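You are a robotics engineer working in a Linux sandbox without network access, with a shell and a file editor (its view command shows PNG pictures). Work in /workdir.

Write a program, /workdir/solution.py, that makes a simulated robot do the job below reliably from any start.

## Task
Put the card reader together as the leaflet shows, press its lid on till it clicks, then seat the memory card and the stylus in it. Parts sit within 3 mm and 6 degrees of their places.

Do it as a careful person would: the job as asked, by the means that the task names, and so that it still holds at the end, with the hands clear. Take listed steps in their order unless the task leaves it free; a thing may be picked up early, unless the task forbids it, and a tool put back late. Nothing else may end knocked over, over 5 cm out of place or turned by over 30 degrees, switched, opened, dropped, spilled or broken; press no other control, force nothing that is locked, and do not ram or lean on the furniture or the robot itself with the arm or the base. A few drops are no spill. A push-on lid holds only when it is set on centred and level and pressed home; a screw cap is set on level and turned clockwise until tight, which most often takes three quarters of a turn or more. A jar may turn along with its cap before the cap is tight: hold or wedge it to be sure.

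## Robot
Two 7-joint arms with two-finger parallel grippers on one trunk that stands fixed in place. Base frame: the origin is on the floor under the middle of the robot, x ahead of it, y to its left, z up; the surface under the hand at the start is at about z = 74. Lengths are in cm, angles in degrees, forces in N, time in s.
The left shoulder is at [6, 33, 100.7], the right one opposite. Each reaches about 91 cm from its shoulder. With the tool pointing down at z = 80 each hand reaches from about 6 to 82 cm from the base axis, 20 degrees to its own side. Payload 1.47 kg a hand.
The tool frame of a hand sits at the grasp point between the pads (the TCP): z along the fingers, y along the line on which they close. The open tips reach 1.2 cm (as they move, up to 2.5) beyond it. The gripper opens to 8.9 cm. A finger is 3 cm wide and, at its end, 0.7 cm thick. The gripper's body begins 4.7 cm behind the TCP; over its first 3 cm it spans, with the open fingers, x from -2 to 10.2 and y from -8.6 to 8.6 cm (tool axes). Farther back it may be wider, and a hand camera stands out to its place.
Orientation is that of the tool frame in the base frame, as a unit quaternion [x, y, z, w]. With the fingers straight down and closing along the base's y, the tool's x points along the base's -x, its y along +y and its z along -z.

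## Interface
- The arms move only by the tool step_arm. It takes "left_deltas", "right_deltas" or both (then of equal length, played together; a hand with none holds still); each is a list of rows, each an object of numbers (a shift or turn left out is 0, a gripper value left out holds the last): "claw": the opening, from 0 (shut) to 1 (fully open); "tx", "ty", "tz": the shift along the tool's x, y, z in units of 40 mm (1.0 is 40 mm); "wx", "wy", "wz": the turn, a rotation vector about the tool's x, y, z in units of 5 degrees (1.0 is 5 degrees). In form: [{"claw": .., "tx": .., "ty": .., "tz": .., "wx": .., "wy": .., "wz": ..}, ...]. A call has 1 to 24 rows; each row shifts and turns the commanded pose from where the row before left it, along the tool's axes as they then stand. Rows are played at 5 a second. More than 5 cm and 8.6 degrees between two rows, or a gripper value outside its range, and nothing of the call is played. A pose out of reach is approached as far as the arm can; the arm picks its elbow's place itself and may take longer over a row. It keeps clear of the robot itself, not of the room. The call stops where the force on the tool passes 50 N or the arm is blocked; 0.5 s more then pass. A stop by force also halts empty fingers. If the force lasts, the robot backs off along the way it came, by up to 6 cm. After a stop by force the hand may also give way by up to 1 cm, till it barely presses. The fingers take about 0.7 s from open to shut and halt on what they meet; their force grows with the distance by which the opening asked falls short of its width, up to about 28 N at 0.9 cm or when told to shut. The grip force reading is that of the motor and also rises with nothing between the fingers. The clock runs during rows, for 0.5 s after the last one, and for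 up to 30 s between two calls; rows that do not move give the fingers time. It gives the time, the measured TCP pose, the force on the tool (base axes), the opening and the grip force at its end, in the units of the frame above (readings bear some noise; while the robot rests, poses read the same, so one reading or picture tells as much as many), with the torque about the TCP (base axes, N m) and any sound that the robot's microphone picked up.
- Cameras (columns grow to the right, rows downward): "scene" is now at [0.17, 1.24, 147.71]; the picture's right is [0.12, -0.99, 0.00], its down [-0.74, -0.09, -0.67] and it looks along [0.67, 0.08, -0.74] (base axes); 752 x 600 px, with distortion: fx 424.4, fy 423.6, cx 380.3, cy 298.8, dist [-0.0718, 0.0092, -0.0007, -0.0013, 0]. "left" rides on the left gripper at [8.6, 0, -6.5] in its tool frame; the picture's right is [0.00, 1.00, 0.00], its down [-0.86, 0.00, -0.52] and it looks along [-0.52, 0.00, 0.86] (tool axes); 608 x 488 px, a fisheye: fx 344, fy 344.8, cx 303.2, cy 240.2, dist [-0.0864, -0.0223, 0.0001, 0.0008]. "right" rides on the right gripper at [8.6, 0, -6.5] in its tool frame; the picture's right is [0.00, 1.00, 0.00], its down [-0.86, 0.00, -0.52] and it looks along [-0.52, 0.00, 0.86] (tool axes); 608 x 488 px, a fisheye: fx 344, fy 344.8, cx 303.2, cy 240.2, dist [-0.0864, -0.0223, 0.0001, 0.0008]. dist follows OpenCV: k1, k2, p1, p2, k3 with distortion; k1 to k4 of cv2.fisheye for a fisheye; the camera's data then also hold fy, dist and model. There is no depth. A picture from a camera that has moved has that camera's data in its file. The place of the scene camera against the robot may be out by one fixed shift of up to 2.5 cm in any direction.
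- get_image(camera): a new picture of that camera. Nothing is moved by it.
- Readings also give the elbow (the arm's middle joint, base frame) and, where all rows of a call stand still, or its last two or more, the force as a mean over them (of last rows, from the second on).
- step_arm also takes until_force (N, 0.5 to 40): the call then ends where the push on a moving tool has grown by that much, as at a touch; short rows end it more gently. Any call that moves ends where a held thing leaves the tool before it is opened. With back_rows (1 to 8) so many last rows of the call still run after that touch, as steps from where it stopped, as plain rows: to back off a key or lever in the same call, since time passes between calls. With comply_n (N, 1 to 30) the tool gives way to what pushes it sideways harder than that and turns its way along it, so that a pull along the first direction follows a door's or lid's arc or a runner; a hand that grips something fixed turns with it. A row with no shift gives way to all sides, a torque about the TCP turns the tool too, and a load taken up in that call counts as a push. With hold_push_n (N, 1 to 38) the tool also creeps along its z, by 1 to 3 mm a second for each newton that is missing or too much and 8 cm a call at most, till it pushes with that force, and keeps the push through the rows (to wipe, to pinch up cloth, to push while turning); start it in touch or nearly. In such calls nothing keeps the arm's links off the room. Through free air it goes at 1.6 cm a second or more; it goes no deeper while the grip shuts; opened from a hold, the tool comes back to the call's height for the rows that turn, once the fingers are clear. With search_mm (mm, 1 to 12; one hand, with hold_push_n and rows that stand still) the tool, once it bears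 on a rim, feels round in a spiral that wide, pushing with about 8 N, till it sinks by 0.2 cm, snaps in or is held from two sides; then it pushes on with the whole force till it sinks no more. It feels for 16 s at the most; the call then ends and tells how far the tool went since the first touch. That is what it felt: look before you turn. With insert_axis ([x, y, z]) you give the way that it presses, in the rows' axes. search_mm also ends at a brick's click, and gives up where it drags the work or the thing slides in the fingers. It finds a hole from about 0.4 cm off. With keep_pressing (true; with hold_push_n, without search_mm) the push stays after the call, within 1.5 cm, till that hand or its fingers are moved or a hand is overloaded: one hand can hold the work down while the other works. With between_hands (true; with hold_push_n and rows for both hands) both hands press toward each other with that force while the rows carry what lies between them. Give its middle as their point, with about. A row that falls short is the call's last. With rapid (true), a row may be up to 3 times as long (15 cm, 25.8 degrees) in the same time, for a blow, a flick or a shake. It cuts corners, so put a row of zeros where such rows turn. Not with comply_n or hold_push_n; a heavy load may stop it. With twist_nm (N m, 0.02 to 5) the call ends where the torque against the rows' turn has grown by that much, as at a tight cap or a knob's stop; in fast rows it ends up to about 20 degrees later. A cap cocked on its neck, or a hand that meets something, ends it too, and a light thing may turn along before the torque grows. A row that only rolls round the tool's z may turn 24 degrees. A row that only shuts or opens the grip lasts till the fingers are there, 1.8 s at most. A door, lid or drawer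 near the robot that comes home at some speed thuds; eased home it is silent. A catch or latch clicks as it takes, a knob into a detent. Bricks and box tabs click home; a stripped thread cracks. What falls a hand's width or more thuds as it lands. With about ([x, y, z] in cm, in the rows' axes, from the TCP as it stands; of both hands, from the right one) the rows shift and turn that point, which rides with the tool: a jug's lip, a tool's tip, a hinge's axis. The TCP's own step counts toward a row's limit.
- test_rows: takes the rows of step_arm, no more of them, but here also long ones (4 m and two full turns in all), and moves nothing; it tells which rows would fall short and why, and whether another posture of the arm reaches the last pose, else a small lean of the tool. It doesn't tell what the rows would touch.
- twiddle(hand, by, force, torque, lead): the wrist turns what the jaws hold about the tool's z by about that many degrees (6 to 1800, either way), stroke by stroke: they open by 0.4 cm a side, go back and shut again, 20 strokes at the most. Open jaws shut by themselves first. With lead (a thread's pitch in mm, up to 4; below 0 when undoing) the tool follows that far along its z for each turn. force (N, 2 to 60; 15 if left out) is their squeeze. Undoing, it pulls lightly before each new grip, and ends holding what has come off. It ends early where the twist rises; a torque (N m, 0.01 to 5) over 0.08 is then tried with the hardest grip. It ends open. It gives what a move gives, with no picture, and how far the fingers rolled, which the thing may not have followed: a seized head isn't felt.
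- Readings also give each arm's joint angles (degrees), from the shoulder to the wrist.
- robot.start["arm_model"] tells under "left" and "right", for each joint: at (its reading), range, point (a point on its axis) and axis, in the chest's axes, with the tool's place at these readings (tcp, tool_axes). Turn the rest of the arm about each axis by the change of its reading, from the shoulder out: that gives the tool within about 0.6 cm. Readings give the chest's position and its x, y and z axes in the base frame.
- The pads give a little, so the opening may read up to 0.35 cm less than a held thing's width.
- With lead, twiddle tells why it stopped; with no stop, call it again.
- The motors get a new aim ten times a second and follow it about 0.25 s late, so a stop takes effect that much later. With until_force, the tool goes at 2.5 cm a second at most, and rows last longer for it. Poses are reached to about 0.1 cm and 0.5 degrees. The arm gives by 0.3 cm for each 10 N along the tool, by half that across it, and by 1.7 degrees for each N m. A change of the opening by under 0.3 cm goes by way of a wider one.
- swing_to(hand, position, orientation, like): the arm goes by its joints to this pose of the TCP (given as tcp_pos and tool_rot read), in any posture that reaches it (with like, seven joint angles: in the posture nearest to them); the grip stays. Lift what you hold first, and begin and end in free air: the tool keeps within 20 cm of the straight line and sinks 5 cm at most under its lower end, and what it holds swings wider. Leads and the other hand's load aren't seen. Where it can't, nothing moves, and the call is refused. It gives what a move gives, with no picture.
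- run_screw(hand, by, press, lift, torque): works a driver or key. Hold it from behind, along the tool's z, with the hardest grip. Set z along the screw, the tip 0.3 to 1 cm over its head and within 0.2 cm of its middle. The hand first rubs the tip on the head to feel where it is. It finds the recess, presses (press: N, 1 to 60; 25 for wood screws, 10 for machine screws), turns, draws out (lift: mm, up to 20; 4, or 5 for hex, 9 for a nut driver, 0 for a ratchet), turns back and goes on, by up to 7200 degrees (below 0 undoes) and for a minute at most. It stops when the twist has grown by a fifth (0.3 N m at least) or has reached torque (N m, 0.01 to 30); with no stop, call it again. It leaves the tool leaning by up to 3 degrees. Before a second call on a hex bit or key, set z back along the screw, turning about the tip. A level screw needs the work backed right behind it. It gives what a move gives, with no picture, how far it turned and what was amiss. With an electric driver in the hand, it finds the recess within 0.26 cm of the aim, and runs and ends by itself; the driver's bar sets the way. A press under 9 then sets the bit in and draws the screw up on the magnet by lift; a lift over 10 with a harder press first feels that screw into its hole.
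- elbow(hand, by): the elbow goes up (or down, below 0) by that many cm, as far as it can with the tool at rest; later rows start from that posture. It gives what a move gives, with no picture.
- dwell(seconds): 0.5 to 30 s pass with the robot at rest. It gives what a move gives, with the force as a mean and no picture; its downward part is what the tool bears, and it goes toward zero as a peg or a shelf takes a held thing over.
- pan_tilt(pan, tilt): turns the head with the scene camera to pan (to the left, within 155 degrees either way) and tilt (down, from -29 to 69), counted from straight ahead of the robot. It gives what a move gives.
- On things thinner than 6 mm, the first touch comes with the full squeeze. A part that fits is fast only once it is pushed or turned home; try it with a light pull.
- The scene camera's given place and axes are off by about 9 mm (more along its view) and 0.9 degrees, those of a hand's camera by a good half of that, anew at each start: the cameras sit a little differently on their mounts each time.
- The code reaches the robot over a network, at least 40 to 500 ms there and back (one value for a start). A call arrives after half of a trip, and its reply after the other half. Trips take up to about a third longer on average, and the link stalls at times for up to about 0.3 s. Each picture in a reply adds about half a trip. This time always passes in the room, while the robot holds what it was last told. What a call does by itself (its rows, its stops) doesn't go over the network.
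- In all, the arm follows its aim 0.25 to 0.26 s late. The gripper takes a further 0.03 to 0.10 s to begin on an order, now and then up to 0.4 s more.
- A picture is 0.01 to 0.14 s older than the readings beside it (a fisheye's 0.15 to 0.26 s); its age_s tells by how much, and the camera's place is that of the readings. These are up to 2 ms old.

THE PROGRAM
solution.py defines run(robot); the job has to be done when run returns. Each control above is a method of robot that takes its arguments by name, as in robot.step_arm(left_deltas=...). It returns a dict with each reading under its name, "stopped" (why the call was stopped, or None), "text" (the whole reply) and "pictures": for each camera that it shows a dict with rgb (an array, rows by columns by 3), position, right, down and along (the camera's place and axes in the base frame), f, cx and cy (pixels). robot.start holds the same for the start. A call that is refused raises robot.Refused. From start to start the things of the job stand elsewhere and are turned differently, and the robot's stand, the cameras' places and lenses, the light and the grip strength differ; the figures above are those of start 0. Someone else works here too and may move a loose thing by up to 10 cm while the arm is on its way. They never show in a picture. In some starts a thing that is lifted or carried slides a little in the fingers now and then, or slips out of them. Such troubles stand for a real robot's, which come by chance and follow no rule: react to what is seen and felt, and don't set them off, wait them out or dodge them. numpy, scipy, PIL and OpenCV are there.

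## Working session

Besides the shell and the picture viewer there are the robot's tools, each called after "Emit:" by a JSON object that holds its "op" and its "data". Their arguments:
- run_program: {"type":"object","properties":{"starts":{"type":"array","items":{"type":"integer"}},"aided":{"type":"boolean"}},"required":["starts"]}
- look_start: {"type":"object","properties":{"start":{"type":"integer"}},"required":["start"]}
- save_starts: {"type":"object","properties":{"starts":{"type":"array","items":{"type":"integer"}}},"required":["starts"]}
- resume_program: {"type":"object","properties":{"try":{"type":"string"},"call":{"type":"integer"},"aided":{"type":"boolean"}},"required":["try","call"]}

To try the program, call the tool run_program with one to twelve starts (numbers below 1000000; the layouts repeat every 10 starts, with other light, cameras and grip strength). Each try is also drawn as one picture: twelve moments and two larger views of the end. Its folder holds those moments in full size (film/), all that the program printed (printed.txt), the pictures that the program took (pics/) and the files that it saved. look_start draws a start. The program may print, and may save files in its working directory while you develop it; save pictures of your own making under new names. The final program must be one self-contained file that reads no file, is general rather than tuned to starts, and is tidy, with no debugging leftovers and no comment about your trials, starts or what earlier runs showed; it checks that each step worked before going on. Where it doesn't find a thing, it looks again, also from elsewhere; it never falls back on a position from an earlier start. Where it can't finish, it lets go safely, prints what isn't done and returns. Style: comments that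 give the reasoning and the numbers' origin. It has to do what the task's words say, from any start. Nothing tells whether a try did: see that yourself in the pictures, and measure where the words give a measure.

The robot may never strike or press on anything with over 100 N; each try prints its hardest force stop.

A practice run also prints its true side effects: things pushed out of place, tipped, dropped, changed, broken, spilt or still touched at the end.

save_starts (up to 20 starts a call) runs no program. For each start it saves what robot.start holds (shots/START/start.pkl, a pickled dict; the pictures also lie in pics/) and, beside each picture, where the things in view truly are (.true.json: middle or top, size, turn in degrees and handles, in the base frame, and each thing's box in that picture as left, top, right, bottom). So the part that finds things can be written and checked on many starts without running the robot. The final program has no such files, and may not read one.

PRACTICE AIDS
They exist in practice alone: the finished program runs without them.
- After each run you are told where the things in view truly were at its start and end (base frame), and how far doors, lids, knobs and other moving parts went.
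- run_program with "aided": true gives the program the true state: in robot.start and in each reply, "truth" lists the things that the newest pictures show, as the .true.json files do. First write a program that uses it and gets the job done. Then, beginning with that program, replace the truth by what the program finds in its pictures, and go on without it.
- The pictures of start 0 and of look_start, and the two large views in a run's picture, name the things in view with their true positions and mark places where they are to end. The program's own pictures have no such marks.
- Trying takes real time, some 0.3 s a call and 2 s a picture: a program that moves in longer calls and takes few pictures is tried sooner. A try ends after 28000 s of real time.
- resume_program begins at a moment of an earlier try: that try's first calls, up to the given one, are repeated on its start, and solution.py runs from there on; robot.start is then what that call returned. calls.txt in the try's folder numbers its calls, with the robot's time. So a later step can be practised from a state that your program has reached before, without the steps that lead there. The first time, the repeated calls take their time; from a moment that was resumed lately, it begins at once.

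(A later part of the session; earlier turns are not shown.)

```bash
cd /workdir; cat src/30_vision.py src/35_finding.py
```

```text
# ---------------------------------------------------------------------------
# Pictures
# ---------------------------------------------------------------------------
# Brightness and two colour differences; colour counts double as shadows leave it alone.
OPPONENT = np.array([[1 / 3, 1 / 3, 1 / 3], [1, -1, 0], [0.5, 0.5, -1]])


class Mount:
    """How a camera really sits, against the place and axes that its pictures give."""

    def __init__(self, error=np.eye(4), shift=1.1, turn=1.2):
        # Before any picture, it may be out by twice what the robot's description says.
        self.error = error.copy()
        self.certainty = np.diag(1 / np.repeat([shift, np.radians(turn)], 3) ** 2)


class View:
    """One picture with its camera. Colours are taken as shares of the table's."""

    def __init__(self, picture, mount, hand=()):
        self.mount, self.hand = mount, list(hand)
        axes = np.array([picture['right'], picture['down'], picture['along']]).T
        self.given = pose(picture['position'], Rotation.from_matrix(axes).as_matrix())
        self.focal = np.array([picture['f'], picture.get('fy', picture['f'])])
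        self.middle = np.array([picture['cx'], picture['cy']])
        self.dist, self.fisheye = picture['dist'], picture['model'] == 'fisheye'
        self.rgb = picture['rgb']
        self.size = np.array(self.rgb.shape[1::-1])
        h, w = self.rgb.shape[:2]
        self.white = np.median(self.rgb[h // 12:h * 5 // 8:3, w // 6:w * 5 // 6:3], axis=(0, 1))
        self.image = self.rgb.astype(np.float32) / np.maximum(self.white, 20).astype(np.float32)

    @property
    def camera(self):
        return self.given @ self.mount.error

    def pixels(self, q):
        """Pixels of points in the camera's frame."""
        k = self.dist
        r = np.hypot(q[..., 0], q[..., 1]) + 1e-9
        if self.fisheye:
            a = np.minimum(np.arctan2(r, q[..., 2]), 1.35)  # the polynomial folds back beyond
            a2 = a * a
            scale = a * (1 + a2 * (k[0] + a2 * (k[1] + a2 * (k[2] + a2 * k[3])))) / r
        else:
            z = np.maximum(q[..., 2], r / 1.6)
            a2 = (r / z) ** 2
            scale = (1 + a2 * (k[0] + a2 * k[1])) / z
        return q[..., :2] * scale[..., None] * self.focal + self.middle

    def project(self, points):
        return self.pixels(apply(inverse(self.camera), points))

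    def rays(self, uv):
        """Unit rays through pixels, in the base frame."""
        flat = (np.asarray(uv, float) - self.middle) / self.focal
        a = np.linspace(0, 1.2 if self.fisheye else 1.0, 600)
        along = self.pixels(np.stack([np.sin(a), 0 * a, np.cos(a)], 1))[:, 0]
        a = np.interp(norm(flat, -1), (along - self.middle[0]) / self.focal[0], a)[..., None]
        return np.concatenate([unit(flat) * np.sin(a), np.cos(a)], -1) @ self.camera[:3, :3].T

    def on_level(self, uv, z):
        rays, eye = self.rays(uv), self.camera[:3, 3]
        return eye + rays * ((z - eye[2]) / np.minimum(rays[..., 2:], -0.05))

    def inside(self, uv, border=3):
        ok = ((uv > border) & (uv < self.size - 1 - border)).all(-1)
        if self.fisheye:  # its round field ends 0.9 focal lengths from the middle
            ok &= norm(uv - self.middle, -1) < 0.9 * self.focal[0] - border
        return ok

    def sample(self, uv, image=None):
        uv = uv.astype(np.float32)
        return cv2.remap(self.image if image is None else image, uv[..., 0], uv[..., 1],
                         cv2.INTER_LINEAR, borderMode=cv2.BORDER_REPLICATE)


def look_through(view, scene, rays):
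    """Depth, expected colour and index of the (shape, pose) in the scene that each ray meets."""
    eye = view.camera[:3, 3]
    depth, which = np.full(len(rays), np.inf), np.full(len(rays), -1)
    colour = np.ones((len(rays), 3))
    for index, (shape, p) in enumerate(scene):
        to = apply(p, shape.centre) - eye
        near = np.flatnonzero(to @ to - (rays @ to) ** 2 < shape.radius ** 2)
        if len(near):
            d, n, c = shape.cast(apply(inverse(p), eye), rays[near] @ p[:3, :3])
            first = d < depth[near]
            # Light comes from above: upright faces show 0.6 of a top's brightness.
            shade = 0.6 + 0.4 * np.maximum(n[first] @ p[2, :3], -0.3)
            near = near[first]
            depth[near], which[near], colour[near] = d[first], index, c[first] * shade[:, None]
    return depth, colour, which


class Outline:
    """The edge points of a shape that a view should show, with the contrast across them."""

    def __init__(self, view, shape, p, others=(), most=600):
        eye = apply(inverse(p), view.camera[:3, 3])
        facing = np.einsum('nij,nj->ni', shape.faces, eye - shape.points) > 0
        rim = facing[:, 0] != facing[:, 1]
        keep = np.flatnonzero(np.where(shape.hollow, shape.crease,
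                                       rim | shape.crease & facing[:, 0]))
        keep = keep[::1 + len(keep) // (2 * most)]
        world = apply(p, shape.points[keep])
        uv = view.project(world)
        along = view.project(world + 0.02 * shape.tangents[keep] @ p[:3, :3].T) - uv
        across = unit(along[:, ::-1] * [1, -1])
        rays = view.rays(np.concatenate([uv - 0.9 * across, uv + 0.9 * across, uv]))
        depth, colour, which = look_through(view, [(shape, p)] + list(others) + view.hand, rays)
        n = len(keep)
        distance = norm(world - view.camera[:3, 3], 1)
        seen = (depth[2 * n:] > distance - 0.06) & view.inside(uv)
        seen &= (which[:n] == 0) | (which[n:2 * n] == 0)
        seen &= np.abs(depth[:2 * n].reshape(2, n) - distance).min(0) < 0.04 * distance
        seen &= (which.reshape(3, n) <= len(others)).all(0)  # nothing beside the fingers
        contrast = (colour[n:2 * n] - colour[:n]) @ OPPONENT.T
        # A colour that is not a number stands for bare metal, which may be light or dark.
        seen &= ~(norm(contrast, 1) < 0.09)
        seen &= ~np.isnan(colour[:2 * n, 0]).reshape(2, n).all(0) | shape.crease[keep]
        self.view, self.index = view, keep[seen]
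        self.points, self.across = shape.points[self.index], across[seen]
        self.contrast = contrast[seen]

    def match(self, p, reach):
        """Looks across each edge point for the picture's edge: offsets in pixels and weights."""
        if not len(self.points):
            return np.zeros(0), np.zeros(0)
        steps = np.arange(-np.ceil(2 * reach) - 3, np.ceil(2 * reach) + 4) / 2
        uv = self.view.project(apply(p, self.points))
        line = uv[:, None] + steps[:, None] * self.across[:, None]
        along = self.across[:, None, ::-1] * [1, -1]
        profile = sum(self.view.sample(line + k * along) for k in (-1, 0, 1)) @ OPPONENT.T / 3
        slope, steps = profile[:, 4:] - profile[:, :-4], steps[2:-2]
        metal = np.isnan(self.contrast[:, :1])
        response = np.where(metal, norm(slope, 2),
                            np.einsum('nsc,nc->ns', slope, unit(np.nan_to_num(self.contrast))))
        a, b, c = response[:, :-2], response[:, 1:-1], response[:, 2:]
        # Grain gives steps of up to about 0.03; a real edge shows at least 0.3 of the expected one.
        enough = np.where(metal, 0.2, 0.06 + 0.3 * norm(np.nan_to_num(self.contrast), 1)[:, None])
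        strength = np.clip((b - 0.025) / enough, 0, 1) * ((b >= a) & (b > c))
        best = (strength * (b + 0.3) * np.exp(-0.5 * (steps[1:-1] / reach) ** 2)).argmax(1)
        a, b, c, strength = (v[np.arange(len(best)), best] for v in (a, b, c, strength))
        offset = steps[1:-1][best] + 0.25 * (a - c) / np.minimum(a - 2 * b + c, -1e-6)
        return np.where(strength > 0, offset, 0), strength * self.view.inside(uv)


def nudged(p, step, about):
    """A pose after a small shift and turn (radians) about a point."""
    turn = spin(np.degrees(step[3:]))
    return pose(about + turn @ (p[:3, 3] - about) + step[:3], turn @ p[:3, :3])


class Guess:
    """A thing's pose while it is being fitted, and how far it may be from the first guess.

    slack: shifts (cm) and turns (degrees) along the axes of frame (default: the base's).
    """

    def __init__(self, shape, p, slack, frame=None):
        self.shape, self.pose = shape, p.copy()
        frame = np.kron(np.eye(2), np.eye(3) if frame is None else frame)
        spread = np.r_[slack[:3], np.radians(slack[3:])]
        self.certainty = frame @ np.diag(1 / spread ** 2) @ frame.T
        self.moved = np.zeros(6)
        self.agreement, self.support = 0.0, 0

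    @property
    def centre(self):
        return apply(self.pose, self.shape.centre)


def fit(guesses, views, reaches=(8, 4, 2, 1.5), others=(), mounts=(), most=600):
    """Moves the guesses, and the mounts named, till their edges lie on those of the pictures.

    Gauss-Newton on the distances across the edges, with a search that narrows from
    round to round. Leaves in each guess the share of its edge points that were found.
    """
    mounts = list(mounts)
    size = 6 * (len(guesses) + len(mounts))
    moved = [g.moved for g in guesses] + [np.zeros(6) for _ in mounts]
    for reach in reaches:
        outlines = [(i, Outline(v, g.shape, g.pose, most=most, others=list(others) + [
            (h.shape, h.pose) for h in guesses if h is not g]))
            for i, g in enumerate(guesses) for v in views
            if v.inside(v.project(g.centre), -40)]
        for _ in range(3):
            normal, pull = np.zeros((size, size)), np.zeros(size)
            for k, item in enumerate(guesses + mounts):
                normal[6 * k:6 * k + 6, 6 * k:6 * k + 6] = item.certainty
                pull[6 * k:6 * k + 6] = -item.certainty @ moved[k]
            tally = np.zeros((len(guesses), 2))
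            for i, outline in outlines:
                view, guess = outline.view, guesses[i]
                offset, weight = outline.match(guess.pose, reach)
                if not len(offset):
                    continue
                tally[i] += (np.minimum(2 * weight, 1) * (np.abs(offset) < 1)).sum(), len(offset)
                # Errors along one edge go together, so a point counts as 2 pixels of noise.
                weight = weight / (1 + (offset / (0.35 * reach)) ** 2) / max(2.0, reach) ** 2
                world = apply(guess.pose, outline.points)
                q = apply(inverse(view.camera), world)
                uv = view.pixels(q)
                slope = np.stack([((view.pixels(q + 1e-4 * e) - uv) * outline.across).sum(1)
                                  for e in np.eye(3)], 1) / 1e-4
                in_base = slope @ view.camera[:3, :3].T
                rows = np.c_[in_base, np.cross(world - guess.centre, in_base)]
                columns = np.arange(6) + 6 * i
                if view.mount in mounts:
                    rows = np.c_[rows, -slope, -np.cross(q, slope)]
                    first = 6 * (len(guesses) + mounts.index(view.mount))
                    columns = np.r_[columns, np.arange(6) + first]
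                normal[np.ix_(columns, columns)] += rows.T @ (rows * weight[:, None])
                pull[columns] += rows.T @ (weight * offset)
            steps = np.linalg.solve(normal, pull).reshape(-1, 6)
            for total, step in zip(moved, steps):
                total += step
            for guess, step in zip(guesses, steps):
                guess.pose = nudged(guess.pose, step, guess.centre)
            for mount, step in zip(mounts, steps[len(guesses):]):
                mount.error = mount.error @ pose(step[:3], spin(np.degrees(step[3:])))
    spread = np.linalg.inv(normal)
    for k, item in enumerate(guesses + mounts):
        item.spread = spread[6 * k:6 * k + 6, 6 * k:6 * k + 6]
    for guess, (found, expected) in zip(guesses, tally):
        guess.agreement, guess.support = found / max(expected, 1), found


# ---------------------------------------------------------------------------
# Finding things: blobs of the right colour say where, edges say how it lies.
# ---------------------------------------------------------------------------
FLAT = [3, 3, 0.1, 0.01, 0.01, 20]  # slack of a thing that rests on the table
FREE = [3, 3, 3, 20, 20, 20]
ROUND = ('sleeve', 'button', 'pipe')
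HOLDERS = ('stand', 'rack', 'cradle', 'card holder')

# Hue (degrees), saturation and brightness against the table, with a margin round
# what the parts show in light and shade.
LOOKS = {
    'battery': ((195, 240), (0.28, 1), (0.3, 9)),
    'board': ((95, 145), (0.17, 1), (0.3, 1.3)),
    'pipe': ((136, 165), (0.2, 1), (0.4, 9)),
    'button': ((-15, 9), (0.42, 1), (0.4, 9)),
    'sleeve': ((29, 60), (0.25, 1), (0.3, 9)),
    'card': ((31, 60), (0.3, 1), (0.4, 9)),
    'stylus': ((-60, 300), (0, 0.45), (0, 0.42)),
    'lid': ((-60, 300), (0, 0.16), (1.27, 9)),
    'shell': ((-60, 300), (0, 0.2), (0.3, 0.8)),
    **dict.fromkeys(HOLDERS, ((9, 28), (0.3, 1), (0.25, 9))),
}

# The ways a thing can come to rest on the table, the likeliest first.
RESTS = {name: [np.eye(3)] for name in SHAPES}
RESTS.update({name: [np.eye(3), ry(90)] for name in ROUND})
RESTS['battery'] += [rx(90), ry(90)]
RESTS['card'] = [rx(-90), rx(90)]
RESTS['stylus'] = [rx(90), rx(180)]
# Turns that leave a part the same, as far as the leaflet shows.
SYMMETRIES = {name: [np.eye(4)] for name in SHAPES}
SYMMETRIES.update({name: [pose(rot=rz(a)) for a in range(0, 360, 15)] for name in ROUND})
SYMMETRIES.update({name: [np.eye(4), pose(rot=rz(180))] for name in ('battery', 'stylus')})
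# Ways to stand that need something to lean on.
PROPPED = {'card': [np.eye(3)], 'stylus': [np.eye(3)] + [rx(90) @ rz(a) for a in (45, 90, 135)]}


def resting(name, rot, xy):
    """The pose in which a thing, so turned, rests on the table with its middle at xy."""
    shape = SHAPES[name]
    centre = rot @ shape.centre
    return pose([xy[0] - centre[0], xy[1] - centre[1], TABLE - (shape.corners @ rot[2]).min()], rot)


def centre_of(name, p):
    return apply(p, SHAPES[name].centre)


def scene_of(things, without=()):
    return [(SHAPES[name], p) for name, p in things.items() if name not in without]


def within_work_area(points):
    """Ahead of the robot, and not much beyond the reach of its hands."""
    x, y = points[..., 0], points[..., 1]
    return (x > 25) & (np.abs(y) < 58) & (np.hypot(x, y) < 95)


def grid(reach_x, reach_y, step):
    x, y = (np.arange(-round(r / step), round(r / step) + 1) * step for r in (reach_x, reach_y))
    return np.stack(np.meshgrid(x, y, [0.0]), -1).reshape(-1, 3)


def shift_scores(view, shape, p, shifts, others=(), gap=2.0):
    """For each shift of a pose, the share of the shape's edges that the picture bears out."""
    outline = Outline(view, shape, p, others, most=110)
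    if len(outline.points) < 10:
        return np.zeros(len(shifts))
    uv = view.project(apply(p, outline.points) + shifts[:, None])
    step = (view.sample(uv + gap * outline.across) - view.sample(uv - gap * outline.across))
    step = step @ OPPONENT.T
    contrast = np.nan_to_num(outline.contrast)
    share = np.where(np.isnan(outline.contrast[:, 0]), norm(step, 2) / 0.4,
                     (step * unit(contrast)).sum(2) / (0.1 + 0.5 * norm(contrast, 1)))
    return (np.clip(share, -0.3, 1) * view.inside(uv)).mean(1)


def best_pose(views, shape, poses, shifts, others=(), gap=2.0):
    """The best score among all these poses and shifts, and that pose."""
    best = (-1, None)
    for p in poses:
        scores = np.mean([shift_scores(v, shape, p, shifts, others, gap) for v in views], 0)
        if scores.max() > best[0]:
            best = (scores.max(), shifted(p, shifts[scores.argmax()]))
    return best


def blobs(view, name, things):
    """Patches of a thing's colour that no known thing explains: place and area (cm2) of each."""
    hue, saturation, value = cv2.split(cv2.cvtColor(cv2.blur(view.image, (2, 2)), cv2.COLOR_RGB2HSV))
    if name == 'shell':  # grey on grey: it is only darker than the table right beside it
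        around = cv2.medianBlur(np.clip(100 * value, 1, 255).astype(np.uint8), 121)
        value = 100 * value / around
    mask = np.ones(hue.shape, bool)
    for channel, (low, high) in zip(((hue + 60) % 360 - 60, saturation, value), LOOKS[name]):
        mask &= (channel >= low) & (channel <= high)
    uv = np.argwhere(mask)[:, ::-1].astype(float)
    uv = uv[view.inside(uv, 8)]
    uv = uv[within_work_area(view.on_level(uv, TABLE + 1))]
    which = look_through(view, scene_of(things, [name]) + view.hand, view.rays(uv))[2]
    known = [n for n in things if n != name]
    # What lies in the shell or stands in a holder may be seen against either.
    see_through = [-1] + [i for i, n in enumerate(known)
                          if name not in HOLDERS + ('shell',) and n in HOLDERS + ('shell',)]
    u, v = uv[np.isin(which, see_through)].astype(int).T
    mask = np.zeros(hue.shape, np.uint8)
    mask[v, u] = 1
    mask = cv2.morphologyEx(mask, cv2.MORPH_CLOSE, np.ones((9, 9) if name == 'shell' else (3, 3)))
    mask = cv2.morphologyEx(mask, cv2.MORPH_OPEN, np.ones((5, 5) if name == 'stylus' else (3, 3)))
    _, _, stats, middles = cv2.connectedComponentsWithStats(mask)
    found = []
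    for area, uv in zip(stats[1:, cv2.CC_STAT_AREA], middles[1:]):
        at = view.on_level(uv, TABLE + 1)
        found.append((uv, area * (norm(at - view.camera[:3, 3]) / view.focal[0]) ** 2))
    return found


def sharpest(views, point, things, name, count=3):
    """The views that see a point from nearest, with nothing but low things in the way."""
    def distance(view):
        to = point - view.camera[:3, 3]
        around = unit(to + grid(1, 1, 1) * min(SHAPES[name].radius, 3))
        tall = [(SHAPES[n], p) for n, p in things.items() if n in ('leaflet', 'stand') and n != name]
        hidden = look_through(view, tall + view.hand, around)[0] < norm(to) - 1
        hidden |= ~view.inside(view.project(view.camera[:3, 3] + around), 10)
        return norm(to) * (1 + 2 * hidden.mean()) if hidden.mean() < 0.7 else np.inf

    ranked = sorted((distance(v), i) for i, v in enumerate(views))
    return [views[i] for d, i in ranked[:count] if d < 1.8 * ranked[0][0]]


def measure(name, p, views, things, reaches=(5, 3, 2, 1.5)):
    """Fits a thing freely; if it turns out to rest on the table, again as resting on it."""
    shape, others = SHAPES[name], scene_of(things, [name])
    guess = Guess(shape, p, [1, 1, 0.5, 8, 8, 10] if len(views) > 1 else [1, 1, 0.1, 2, 2, 10])
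    fit([guess], views, reaches, others)
    rot = guess.pose[:3, :3]
    if name in ROUND and abs(rot[2, 2]) < 0.5:  # on its side, any side is as good as another
        rot = rot @ rz(heading(-rot[2]))
    for rest in RESTS[name]:
        for turn in SYMMETRIES[name]:
            top = rot @ turn[:3, :3] @ rest[2]
            flat = Guess(shape, resting(name, least_turn(top, UP) @ rot, guess.centre), FLAT)
            if angle_between(top, UP) < 6 and abs(flat.centre[2] - guess.centre[2]) < 0.3:
                fit([flat], views, reaches[1:], others)
                return flat if flat.agreement > 0.85 * guess.agreement else guess
    return guess


def identify(name, view, uv, views, things):
    """The best fit of a thing to a blob, over all the ways in which it may lie there."""
    shape, others = SHAPES[name], scene_of(things, [name])
    eye = view.camera[:3, 3]
    views = sharpest(views, view.on_level(uv, TABLE + 1), things, name)
    leeway = 0.25 + 0.35 * shape.radius
    starts = []
    for rest in RESTS[name] + PROPPED.get(name, []):
        # Turn in steps that move the thing's ends by half a centimetre.
        yaws = np.arange(0, 360, min(30, np.degrees(0.5 / shape.radius)))
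        if name in HOLDERS or name == 'battery' or name in ROUND:
            yaws = yaws[yaws < (1 if name in ROUND and abs(rest[2, 2]) > 0.5 else 180)]
        # The stylus's blob is its head.
        mark = [0, 0, 5.7] if name == 'stylus' else shape.centre
        poses = [resting(name, rz(yaw) @ rest, [0, 0]) for yaw in yaws]
        poses = [shifted(p, view.on_level(uv, apply(p, mark)[2]) - apply(p, mark)) for p in poses]
        starts.append(best_pose([view], shape, poses, grid(leeway, leeway, 0.22), others))
    fits = []
    for score, p in starts:
        if score < 0.75 * max(s for s, _ in starts) or not views:
            continue
        if name not in HOLDERS:
            # It may lie on something: try it higher up along the line of sight, and tipped.
            ray = eye - centre_of(name, p)
            p = best_pose(views, shape, [p], np.arange(0, 4, 0.15)[:, None] * ray / ray[2], others)[1]
            tips = [np.r_[0, 0, 0, np.radians(t)] for t in grid(1, 1, 1) * 11]
            nearby = np.vstack([grid(0.4, 0.4, 0.2) + [0, 0, z] for z in (-0.25, 0, 0.25, 0.5)])
            p = best_pose(views, shape, [nudged(p, t, centre_of(name, p)) for t in tips],
                          nearby, others)[1]
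        fits.append(measure(name, p, views, things))
    return max(fits, key=lambda g: g.agreement, default=None)


# Area in cm2 of each thing's blob as the hands see it from above and aslant.
AREAS = {'battery': 8, 'board': 14, 'pipe': 2.3, 'button': 3, 'sleeve': 2.6, 'card': 3, 'stylus': 7,
         'lid': 55, 'shell': 45, 'stand': 30, 'rack': 28, 'card holder': 10, 'cradle': 15}


def find(name, views, things):
    """Looks for a thing all over these views. Returns its best fit, or None."""
    leads = []
    for view in views:
        for uv, area in blobs(view, name, things):
            odd = abs(np.log(area / AREAS[name]))
            if odd < 1.5:
                distance = norm(view.on_level(uv, TABLE + 1) - view.camera[:3, 3])
                leads.append((odd + distance / 20, view, uv))
    fits, tried = [], []
    for _, view, uv in sorted(leads, key=lambda lead: lead[0]):
        at = view.on_level(uv, TABLE + 1)
        if len(tried) < 6 and sum(norm(at - other) < 3 for other in tried) < 2:
            tried.append(at)
            guess = identify(name, view, uv, views, things)
            if guess is not None and guess.agreement > 0.4:
                fits.append(guess)
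                if guess.agreement > (0.7 if name in ROUND else 0.52):
                    break
    return max(fits, key=lambda g: g.agreement, default=None)


def find_leaflet(view):
    """The leaflet's pose from the scene picture; it stands behind the parts, facing the robot."""
    poses = [pose([80, 0, TABLE], rz(yaw)) for yaw in range(-146, -30, 4)]
    score, p = best_pose([view], SHAPES['leaflet'], poses, grid(30, 45, 1.5), gap=5)
    return p if score > 0.3 else None
```

```bash
cd /workdir; cat src/40_arm.py src/50_grasps.py src/60_job.py
```

```text
# ---------------------------------------------------------------------------
# Room for the hand, and the reach of the arm
# ---------------------------------------------------------------------------
class Relief:
    """The height of all that stands on the table, on a grid of 1 mm.

    It is kept three times, widened by 1.5, 4.5 and 10 mm: for the least room that a
    finger needs, for ample room, and for the coarser points on the hand's body.
    """
    CORNER, CELL, SIZE = np.array([10.0, -75.0]), 0.1, (1500, 1150)

    def __init__(self, things, without=()):
        layers = []
        for shape, p in scene_of(things, without):
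            for solid in shape.solids:
                a, b = apply(p, solid.edges[:, 0]), apply(p, solid.edges[:, 1])
                points = np.vstack([a + share * (b - a) for share in np.linspace(0, 1, 25)])
                z = points[:, 2]
                levels = np.linspace(z.min(), z.max(), min(25, int(np.ptp(z) / 0.2) + 2))
                layers += [(top, cv2.convexHull(self.cells(points[z >= low])))
                           for low, top in zip(levels, levels[1:])]
        heights = np.full(self.SIZE, TABLE, np.float32)
        for top, outline in sorted(layers, key=lambda layer: layer[0]):
            cv2.fillConvexPoly(heights, outline, top)
        self.tight, self.ample, self.wide = (
            cv2.dilate(heights, cv2.getStructuringElement(cv2.MORPH_ELLIPSE, (n, n)))
            for n in (3, 9, 21))

    def cells(self, points):
        cells = np.round((points[..., :2] - self.CORNER) / self.CELL).astype(np.int32)
        return np.clip(cells, 0, np.array(self.SIZE[::-1], np.int32) - 1)

    def room(self, heights, poses, points):
        """For each pose, how far the lowest of the points stays above what is under it."""
        least = np.zeros(len(poses))
        for i in range(0, len(poses), 500):
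            some = poses[i:i + 500].astype(np.float32)
            world = points.astype(np.float32) @ some[:, :3, :3].transpose(0, 2, 1)
            world += some[:, None, :3, 3]
            cells = self.cells(world)
            least[i:i + 500] = (world[..., 2] - heights[cells[..., 1], cells[..., 0]]).min(1)
        return least


def posture(shoulder, poses):
    """Stretch (cm), wrist bend and wrist twist (degrees) and wrist height for tool poses.

    From the arm's model: upper arm 29.8 cm, forearm 35.1 cm with its axis 12.7 degrees
    under it, and a wrist 24.7 cm behind the TCP and 7.6 cm beside the tool's axis. The
    elbow is taken to be straight above the line from shoulder to wrist.
    """
    x, z = poses[..., :3, 0], poses[..., :3, 2]
    behind = poses[..., :3, 3] - 24.7 * z - shoulder
    wrist = behind
    for _ in range(4):
        stretch = norm(wrist, -1)
        along = unit(wrist)
        under = unit(along * along[..., 2:] - UP)
        cosine = (stretch ** 2 + 35.1 ** 2 - 29.8 ** 2) / (2 * 35.1 * stretch)
        droop = (np.arccos(np.clip(cosine, -1, 1)) + np.radians(12.7))[..., None]
        forearm = along * np.cos(droop) + under * np.sin(droop)
        beside = unit(forearm - z * (forearm * z).sum(-1, keepdims=True))
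        wrist = behind - 7.6 * beside
    bend = np.degrees(np.arccos(np.clip((forearm * z).sum(-1), -1, 1)))
    # A wrist above the tool's axis that has flipped over counts as bent the other way.
    bend *= np.where((np.cross(forearm, z) * np.cross(along, -UP)).sum(-1) < -0.1, -1, 1)
    twist = np.degrees(np.arctan2(-(np.cross(beside, x) * z).sum(-1), (beside * x).sum(-1)))
    return norm(wrist, -1), bend, twist, wrist[..., 2] + shoulder[2]


def strain(shoulder, poses):
    """A cost for how near the arm is to its limits in these poses; beyond them it is infinite."""
    stretch, bend, twist, height = posture(shoulder, poses)
    # Straight, the arm spans 64.9 cm; the last joint stops at 175 degrees, and the arm's
    # own choice of elbow moves that by up to 20; at no bend the wrist locks.
    fine = (stretch < 64.0) & (np.abs(twist) < 158) & (bend > 20) & (bend < 150)
    fine &= (height > TABLE + 12) & (stretch > 25)
    cost = (np.maximum(stretch - 59, 0) / 5) ** 2 + (np.maximum(np.abs(twist) - 140, 0) / 25) ** 2
    return np.where(fine, cost + (np.maximum(45 - bend, 0) / 25) ** 2, np.inf)


def attitude(yaw, lean=(0, 0, 0)):
    """The tool turned by yaw about the vertical, then leant by a rotation vector."""
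    return spin(lean) @ rz(yaw) @ DOWN


def yaw_and_lean(p):
    lean = least_turn(-UP, p[:3, 2])
    return heading(-lean.T @ p[:3, 0]), turn_vector(lean)


def line(a, b, step, turn_step=7.0):
    """Poses from a to b, evenly spaced."""
    shift, turn = b[:3, 3] - a[:3, 3], turn_vector(b[:3, :3] @ a[:3, :3].T)
    count = max(1, int(np.ceil(max(norm(shift) / step, norm(turn) / turn_step))))
    return [pose(a[:3, 3] + s * shift, spin(s * turn) @ a[:3, :3])
            for s in np.arange(1, count + 1) / count]


class Trouble(Exception):
    """A step went wrong in a way that calls for a new look and a new plan."""


class Arm:
    """One arm with its gripper and camera."""

    def __init__(self, robot, side):
        self.robot, self.side = robot, side
        self.sign = 1 if side == 'left' else -1
        self.read(robot.start)
        self.aim = self.tcp.copy()  # rows add up on the commanded pose, which no reading gives
        axes = np.array(robot.start['chest axes'])
        self.shoulder = robot.start['chest position'] + robot.start['arm_model'][side]['point'][0] @ axes
        self.mount = Mount()
        given = View(robot.start['pictures'][side], self.mount).given
        self.camera_on_tool = pose((inverse(self.tcp) @ given)[:3, 3], ry(-31.05) @ rz(90))
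        self.load = None  # the name of what it holds, and its pose in the tool's frame

    def read(self, reply):
        self.reply = reply
        self.tcp = pose(reply[f'{self.side}_tcp_pos'],
                        Rotation.from_quat(reply[f'{self.side}_tool_rot']).as_matrix())
        self.opening = float(np.clip(reply[f'{self.side}_grip_width'], 0, FULL_OPENING))
        self.force = np.array(reply[f'{self.side}_wrist_force'])
        self.twist = self.sign * reply[f'{self.side}_joint angles'][6]

    def play(self, poses, opening=None, **options):
        """Goes through the poses, one a row. Returns why it was stopped, if it was."""
        for first in range(0, len(poses), 24):
            rows = []
            for p in poses[first:first + 24]:
                step = inverse(self.aim) @ p
                values = np.r_[step[:3, 3] / 4, turn_vector(step[:3, :3]) / 5]
                rows.append(dict(zip(('tx', 'ty', 'tz', 'wx', 'wy', 'wz'), values.tolist())))
                if opening is not None:
                    rows[-1]['claw'] = float(np.clip(opening / FULL_OPENING, 0, 1))
                self.aim = p
            self.read(self.robot.step_arm(**{f'{self.side}_deltas': rows}, **options))
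            astray = (norm(self.tcp[:3, 3] - self.aim[:3, 3]) > 1.0
                      or norm(turn_vector(self.tcp[:3, :3].T @ self.aim[:3, :3])) > 4)
            if self.reply['stopped'] or astray or 'hold_push_n' in options:
                self.aim = self.tcp.copy()
            if self.reply['stopped'] or astray and 'hold_push_n' not in options:
                return self.reply['stopped'] or 'fell short'
        return None

    def move(self, target, step=1.0, **options):
        return self.play(line(self.aim, target, step), **options)

    def grip(self, opening):
        self.play([self.aim] * 3, opening)

    def travel(self, target, relief, opening=None):
        """Up, across and down to a pose, just high enough to clear everything by 1.5 cm."""
        (yaw0, lean0), (yaw1, lean1) = yaw_and_lean(self.aim), yaw_and_lean(target)
        start, end = self.aim[:3, 3], target[:3, 3]
        # Turn the way round that keeps the last joint off its stop.
        swing = heading(end - self.shoulder) - heading(start - self.shoulder)
        turn = posture(self.shoulder, target)[2] - self.twist + swing
        turn += wrap(yaw1 - yaw0 - turn)
        pace = 3.0 if self.load else 4.2
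        count = int(max(norm(end - start) / pace, (abs(turn) + norm(lean1 - lean0)) / 7.5)) + 1

        def across(shares):
            return np.array([pose(start + s * (end - start), attitude(yaw0 + s * turn,
                                                                      lean0 + s * (lean1 - lean0)))
                             for s in shares])

        widths = sorted([self.opening, self.opening if opening is None else opening])
        points = np.vstack(hand_points(*np.round(widths, 1)))
        if self.load:
            points = np.vstack([points, apply(self.load[1], SHAPES[self.load[0]].points[::3])])
        fine = across(np.linspace(0, 1, 5 * count + 1))
        needed = fine[:, 2, 3] + 1.5 - relief.room(relief.wide, fine, points)
        # A straight slope will do where it is clear all along; else the way is level.
        lift = np.max(needed - fine[:, 2, 3])
        path = across(np.arange(count + 1) / count)
        if lift > 0:
            path[:, 2, 3] = np.maximum(path[:, 2, 3], needed.max())
        poses = line(self.aim, path[0], 2.5) + list(path[1:]) + line(path[-1], target, 1.5)
        stopped = self.play(poses, opening)
        if stopped:
            raise Trouble(f'the {self.side} arm did not arrive: {stopped}')

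    def look(self):
        """A picture from the hand's camera, with the fingers marked as hiding part of it."""
        view = View(self.robot.get_image(camera=self.side)['pictures'][self.side], self.mount)
        view.tool = view.given @ inverse(self.camera_on_tool)
        opening = round(self.opening, 2)
        view.hand = [(finger_shape(opening), view.tool), (knuckle_shape(opening), view.tool)]
        return view


def calibrate(views):
    """Finds how a hand's camera really sits, from its open fingers in these views."""
    for reach in (40, 30, 20, 12, 8, 4, 2, 2):
        for view in views:
            hand, view.hand = view.hand, []
            fingers = Guess(hand[0][0], hand[0][1], [0.001] * 6)
            fit([fingers], [view], (reach,), mounts=[view.mount])
            view.hand = hand
    return fingers.agreement


# ---------------------------------------------------------------------------
# Grasps, and plans that lead from where a part lies to where it belongs
# ---------------------------------------------------------------------------
# Pairs of faces to hold a part by: their middle, the axis across them, the width between
# them, their half sizes, and by how many degrees the fingers may come off the part's top.
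ACROSS = {'x': rz(90), 'y': np.eye(3), 'z': rx(90)}
FACES = {
    'shell': [((0, 0, 0.8), 'y', 5.0, (2.0, 0.4), 45)],
    'board': [((-0.2, 1.2, 0.95), 'y', 0.78, (1.5, 0.63), 45),
              ((-0.2, 1.2, 0.95), 'x', 3.0, (0.39, 0.63), 45)],
    'battery': [((0, 0, 0.9), 'y', 2.8, (1.2, 0.9), 180), ((0, 0, 0.9), 'x', 2.4, (1.4, 0.9), 180),
                ((0, 0, 0.9), 'z', 1.8, (1.2, 1.4), 180)],
    'sleeve': [((0, 0, 1.4), 'y', 1.1, (0, 1.4), 180)],
    'button': [((0, 0, 1.05), 'y', 1.28, (0, 1.05), 180)],
    'pipe': [((0, 0, 1.17), 'y', 0.98, (0, 1.17), 180)],
    'lid': [((0, 0, 1.6), 'y', 5.6, (2.0, 0.8), 45)],
    'card': [((0, 0, 1.6), 'y', 0.21, (1.2, 1.6), 45), ((0, 0, 1.6), 'x', 2.4, (0.1, 1.6), 105)],
    'stylus': [((0, 0, 6.1), 'y', 2.1, (1.04, 0.78), 120), ((0, 0, 6.1), 'x', 2.68, (0.75, 0.78), 120),
               ((0, 0, 4.35), 'y', 1.4, (0.62, 0.6), 105), ((0, 0, 4.35), 'x', 1.4, (0.62, 0.6), 105),
               ((0, 0, 3.45), 'z', 6.9, (0.2, 0.2), 180)],
}
GAP = 0.35  # between each pad and the part before the fingers close


class Grasps:
    """The ways to hold a part: the tool's pose in the part's frame, the width and a cost."""

    def __init__(self, name):
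        shape = SHAPES[name]
        found = []
        for middle, axis, width, (a, b), slant in FACES[name]:
            frame = pose(middle, ACROSS[axis])
            face = np.unique(np.stack(np.meshgrid(np.linspace(-a, a, 21), [0.0], np.linspace(-b, b, 21)),
                                      -1).reshape(-1, 3), axis=0)
            beside = apply(inverse(frame), np.vstack([shape.points, shape.corners]))
            beside = beside[np.abs(beside[:, 1]) > width / 2 + 0.04]
            tip = tip_depth(width)
            for angle in range(-slant, min(slant + 1, 180), 15):
                rot = ry(angle) @ DOWN
                flat, rest = face @ rot, beside @ rot
                for aside, depth in itertools.product(np.arange(-5, 6) * 0.4, np.arange(0.4, 2.3, 0.2)):
                    at = np.array([aside, 0, flat[:, 2].min() + depth - tip])
                    cost = self.cost(flat - at, rest - at, width)
                    if np.isfinite(cost):
                        found += [(frame @ pose(rot @ at, rot @ rz(flip)), width, cost + 0.1 * abs(aside))
                                  for flip in ((0,) if name in ROUND else (0, 180))]
        self.poses, self.widths, self.costs = (np.array(column) for column in zip(*found))

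    @staticmethod
    def cost(face, rest, width):
        """A grasp is the better, the deeper and longer the face lies between the pads."""
        tip, h = tip_depth(width), width / 2 + GAP
        x, y, z = np.abs(rest[:, 0]), np.abs(rest[:, 1]), rest[:, 2]
        if ((x < 1.62) & (y < h + 0.84) & (z < tip + 0.1)
                | (x < 0.85) & (y < h + 1.52) & (z < tip - 0.86) | (x < 2) & (z < tip - 3.6)).any():
            return np.inf
        inside = np.minimum(PAD - np.abs(face[:, 0]), tip - face[:, 2])
        if inside.max() < 0.2:
            return np.inf
        span = norm(np.ptp(face[inside > 0.05], axis=0))
        return 0.8 / min(inside.max(), 1.2) + 1.0 / np.clip(span, 0.1, 2.0)


grasps_of = functools.lru_cache(None)(Grasps)


def grasp_costs(name, p, arms, relief, allowed=None):
    """For each arm and grasp: the least cost of holding a part that lies at p, and the tool's pose.

    allowed(arm, tool poses, width) may rule out more of them.
    """
    grasps, turns = grasps_of(name), np.array(SYMMETRIES[name])
    tools = ((p @ turns)[:, None] @ grasps.poses).reshape(-1, 4, 4)
    widths = np.tile(grasps.widths, len(turns))
    tilt = np.degrees(np.arccos(np.clip(-tools[:, 2, 2], -1, 1)))
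    roll = np.degrees(np.arcsin(np.clip(np.abs(tools[:, 2, 1]), 0, 1)))
    # The finger tips' lowest corner is a quick first test against the table.
    lowest = (tools[:, 2, 3] + tip_depth(widths) * tools[:, 2, 2] - 1.52 * np.abs(tools[:, 2, 0]))
    costs = np.full((len(arms), len(tools)), np.inf)
    for width in np.unique(widths):
        some = np.flatnonzero((widths == width) & (tilt < 68) & (roll < 30) & (lowest > TABLE + 0.08))
        cost = np.array([strain(arm.shoulder, tools[some]) for arm in arms])
        cost += (tilt[some] / 40) ** 2 + (roll[some] / 20) ** 2
        tips, body = hand_points(width, width + 2 * GAP)
        for heights, points, need, price in ((relief.wide, body, 0.8, np.inf),
                                             (relief.tight, tips, 0.08, np.inf),
                                             (relief.ample, tips, 0.25, 0.6)):
            left = np.flatnonzero(np.isfinite(cost).any(0))
            cost[:, left[relief.room(heights, tools[some[left]], points) < need]] += price
        if allowed:
            for row, arm in zip(cost, arms):
                left = np.flatnonzero(np.isfinite(row))
                row[left[~allowed(arm, tools[some[left]], width)]] = np.inf
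        costs[:, some] = cost
    costs = costs.reshape(len(arms), len(turns), -1)
    tools = tools.reshape(len(turns), -1, 4, 4)
    return costs.min(1), tools[costs.argmin(1), np.arange(tools.shape[1])]


class Move:
    """One pick and set-down: the arm, the width held, the tool's two poses and the part's last."""

    def __init__(self, name, arms, here, there):
        grasps = grasps_of(name)
        total = here[0] + there[0] + grasps.costs
        k, g = np.unravel_index(total.argmin(), total.shape)
        self.cost = total[k, g] + 2.0  # each move more is a chance more to drop the part
        self.arm, self.width = arms[k], grasps.widths[g]
        self.pick, self.drop = here[1][k, g], there[1][k, g]
        self.goal = self.drop @ inverse(grasps.poses[g])
        self.final = False


def plan(name, p, goals, spot, arms, relief, allowed=None):
    """The first move of the cheapest way from p to one of the goals, or None.

    Where no one grasp serves at both ends, the way leads through one or two
    rests on the table at the free spot.
    """
    here = grasp_costs(name, p, arms, relief)
    ends = [grasp_costs(name, goal, arms, relief, allowed) for goal in goals]

    def finish(start):
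        return min((Move(name, arms, start, end) for end in ends), key=lambda move: move.cost)

    best = finish(here)
    best.final = True
    if best.cost < 8:
        return best
    rests = [resting(name, rz(yaw) @ rest, spot) for rest in RESTS[name] for yaw in range(0, 360, 30)
             if yaw == 0 or name not in ROUND or rest[2, 2] < 0.5]
    rests = [grasp_costs(name, rest, arms, relief) for rest in rests]
    to_go = [finish(rest).cost for rest in rests]
    to_go = [min([cost] + [Move(name, arms, rest, other).cost + more
                           for other, more in zip(rests, to_go) if more < cost - 2])
             for rest, cost in zip(rests, to_go)]
    for rest, more in zip(rests, to_go):
        move = Move(name, arms, here, rest)
        move.cost += more
        best = min(best, move, key=lambda m: m.cost)
    return best if np.isfinite(best.cost) else None


# ---------------------------------------------------------------------------
# The job
# ---------------------------------------------------------------------------
# In the leaflet's order: the part that takes each one up, its place there, and how far
# above that place it first meets something.
SEATS = {
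    'board': ('shell', (-1.4, 0, 0.7), 0.6),
    'battery': ('shell', (2.9, -0.8, 0.3), 0.9),
    'sleeve': ('shell', (*SLEEVE_AT, 0.3), 0.58),
    'button': ('board', (-1.3, -0.8, 0.55), 0.56),
    'pipe': ('board', (0.8, -0.9, 0.16), 0.64),
    'lid': ('shell', (0, 0, 0.3), 0.95),
    'card': ('lid', (*CARD_AT, 0.56), 1.84),
    'stylus': ('lid', (*SLEEVE_AT, 0.0), 2.8),
}
SEARCH_ORDER = HOLDERS + ('lid', 'battery', 'board', 'button', 'pipe', 'card', 'sleeve', 'stylus',
                          'shell')


def raised(p, by):
    return shifted(p, by * UP)


def drawn_back(tool, by):
    return shifted(tool, -by * tool[:3, 2])


def nearest_alike(name, p, like):
    """Of the poses that look the same as p, the one that is turned least against another."""
    if name in ROUND:
        return pose(p[:3, 3], least_turn(like[:3, 2], p[:3, 2]) @ like[:3, :3])
    return max((p @ turn for turn in SYMMETRIES[name]),
               key=lambda q: np.trace(q[:3, :3].T @ like[:3, :3]))


class Job:
    def __init__(self, robot):
        self.robot = robot
        self.arms = [Arm(robot, 'left'), Arm(robot, 'right')]
        self.things = {}  # the pose of each thing, as last seen
        self.seated = []

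    def other(self, arm):
        return self.arms[1 - self.arms.index(arm)]

    def relief(self, *without):
        return Relief(self.things, without)

    def park(self, arm):
        """Out to the side and up, clear of the other arm and of the scene camera's view."""
        place = pose([34, 44 * arm.sign, TABLE + 24], attitude(110 * arm.sign))
        if norm(arm.aim[:3, 3] - place[:3, 3]) > 2:
            arm.travel(place, self.relief())

    def survey(self):
        for arm in self.arms:
            self.park(arm)
        scene = View(self.robot.get_image(camera='scene')['pictures']['scene'], Mount())
        self.things['leaflet'] = find_leaflet(scene)
        views = []
        for arm in self.arms:
            own = []
            for x, y, lean in ((42, 30, 15), (44, 10, 15), (62, 10, 22), (62, 32, 22)):
                at = [x, arm.sign * y + 4, TABLE + 17]
                arm.travel(pose(at, attitude(180, [0, -lean, 0])), self.relief(), FULL_OPENING)
                arm.play([arm.aim])
                own.append(arm.look())
            self.park(arm)
            calibrate(own[:2])
            views += own
        leaflet = Guess(SHAPES['leaflet'], self.things['leaflet'], FLAT)
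        fit([leaflet], views, (25, 12, 6, 3))
        self.things['leaflet'] = leaflet.pose
        for name in SEARCH_ORDER:
            guess = find(name, views, self.things)
            if guess:
                self.things[name] = guess.pose

    def free_spot(self, without, wish=(46, 0)):
        spots = grid(8, 16, 1.0) + [50, 0, TABLE]
        points = np.vstack([apply(p, shape.points[::5]) for shape, p in scene_of(self.things, without)])
        room = np.array([norm(points[:, :2] - spot[:2], 1).min() for spot in spots])
        return spots[np.argmin(norm(spots[:, :2] - wish, 1) + 4 * np.maximum(12 - room, 0))]

    def pick(self, name, move):
        arm = move.arm
        self.park(self.other(arm))
        relief = self.relief()
        planned = self.things[name]
        above = raised(drawn_back(move.pick, 2.0), 2.5)
        aside = np.array([shifted(above, above[:3, :3] @ by + 2 * UP)
                          for by in ([0, 6, 0], [0, -6, 0], [6, 0, 0], [-6, 0, 0])])
        opening = move.width + 2 * GAP
        cost = strain(arm.shoulder, aside) + [0, 0, 0.3, 0.3]
        cost[relief.room(relief.wide, aside, np.vstack(hand_points(opening, opening))) < 1] = np.inf
        views = []
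        for p in ([aside[cost.argmin()]] if np.isfinite(cost.min()) else []) + [above]:
            arm.travel(p, relief, opening)
            arm.play([arm.aim])
            views.append(arm.look())
        guess = measure(name, planned, views, self.things, (12, 6, 3, 2, 1.5))
        if guess.agreement < 0.35:
            raise Trouble(f'the {name} is not where it was')
        found = self.things[name] = nearest_alike(name, guess.pose, planned)
        to_reading = inverse(views[-1].tool) @ arm.tcp
        grasp = found @ inverse(planned) @ move.pick
        arm.move(drawn_back(grasp @ to_reading, 2.0))
        if arm.move(grasp @ to_reading, 0.35, until_force=4):
            raise Trouble(f'the fingers met something on their way to the {name}')
        arm.grip(0)
        arm.load = (name, inverse(move.pick) @ planned)
        if abs(arm.opening + 0.15 - move.width) > 0.35:
            raise Trouble(f'the fingers missed the {name}')
        arm.move(raised(arm.aim, 1.5), 0.4)
        arm.play([arm.aim])
        view = arm.look()
        held = Guess(SHAPES[name], view.tool @ arm.load[1], [0.3, 0.05, 0.1, 1, 3, 1], view.tool[:3, :3])
        fit([held], [view], (6, 3, 2, 1.5), scene_of(self.things, [name]))
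        arm.load = (name, inverse(view.tool) @ held.pose)
        return held

    def release(self, arm, width):
        name, in_hand = arm.load
        self.things[name] = arm.tcp @ in_hand
        arm.grip(width + 2 * GAP)
        arm.load = None
        back = drawn_back(arm.aim, 2.0)
        arm.play(line(arm.aim, back, 0.4) + line(back, raised(back, 2.5), 1.0) + [raised(back, 2.5)])

    def set_down(self, name, move):
        arm = move.arm
        tool = move.goal @ inverse(arm.load[1])
        arm.travel(raised(tool, 1.5), self.relief(name))
        arm.move(raised(tool, -0.5), 0.2, until_force=2.5)
        self.release(arm, move.width)
        self.things[name] = measure(name, self.things[name], [arm.look()], self.things).pose

    def watch(self, arm, point):
        """Sets the idle hand's camera 24 cm to its own side of a point, looking down on it aslant."""
        rot = rz(-90 * arm.sign) @ ry(-32) @ DOWN
        camera = pose([0, 0, 0], rot) @ arm.camera_on_tool
        place = pose(point - 24 * camera[:3, 2] - camera[:3, 3], rot)
        arm.travel(place, self.relief(), FULL_OPENING)

    def sight(self, name, arm, reaches):
        """Measures the held part and the part that takes it up, with both hands' cameras at once."""
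        host = SEATS[name][0]
        own, side = arm.look(), self.other(arm).look()
        side.hand += own.hand
        # The two arms' ideas of the room differ by a few millimetres; the fit takes that out.
        side.mount = Mount(side.mount.error, 0.25, 0.3)
        held = Guess(SHAPES[name], own.tool @ arm.load[1], [0.3, 0.1, 0.3, 1, 4, 1.5], own.tool[:3, :3])
        names = [host] + ['shell'] * (host == 'board')
        hosts = [Guess(SHAPES[n], self.things[n], [0.5, 0.5, 0.2, 0.3, 0.3, 5]) for n in names]
        fit([held] + hosts, [own, side], reaches, scene_of(self.things, names + [name]), [side.mount])
        change = hosts[0].pose @ inverse(self.things[host])
        for n in self.seated:
            self.things[n] = change @ self.things[n]
        for n, guess in zip(names, hosts):
            self.things[n] = guess.pose
        arm.load = (name, inverse(own.tool) @ held.pose)
        seat = nearest_alike(name, self.things[host] @ pose(SEATS[name][1]), held.pose)
        return held, hosts[0], seat


def on_own_side(arm, tools, width):
    """True where the hand leaves room beside it for the other one to watch."""
    body = hand_points(width, width + 2 * GAP)[1]
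    return (arm.sign * body @ tools[:, 1, :3].T).min(0) > -8
```

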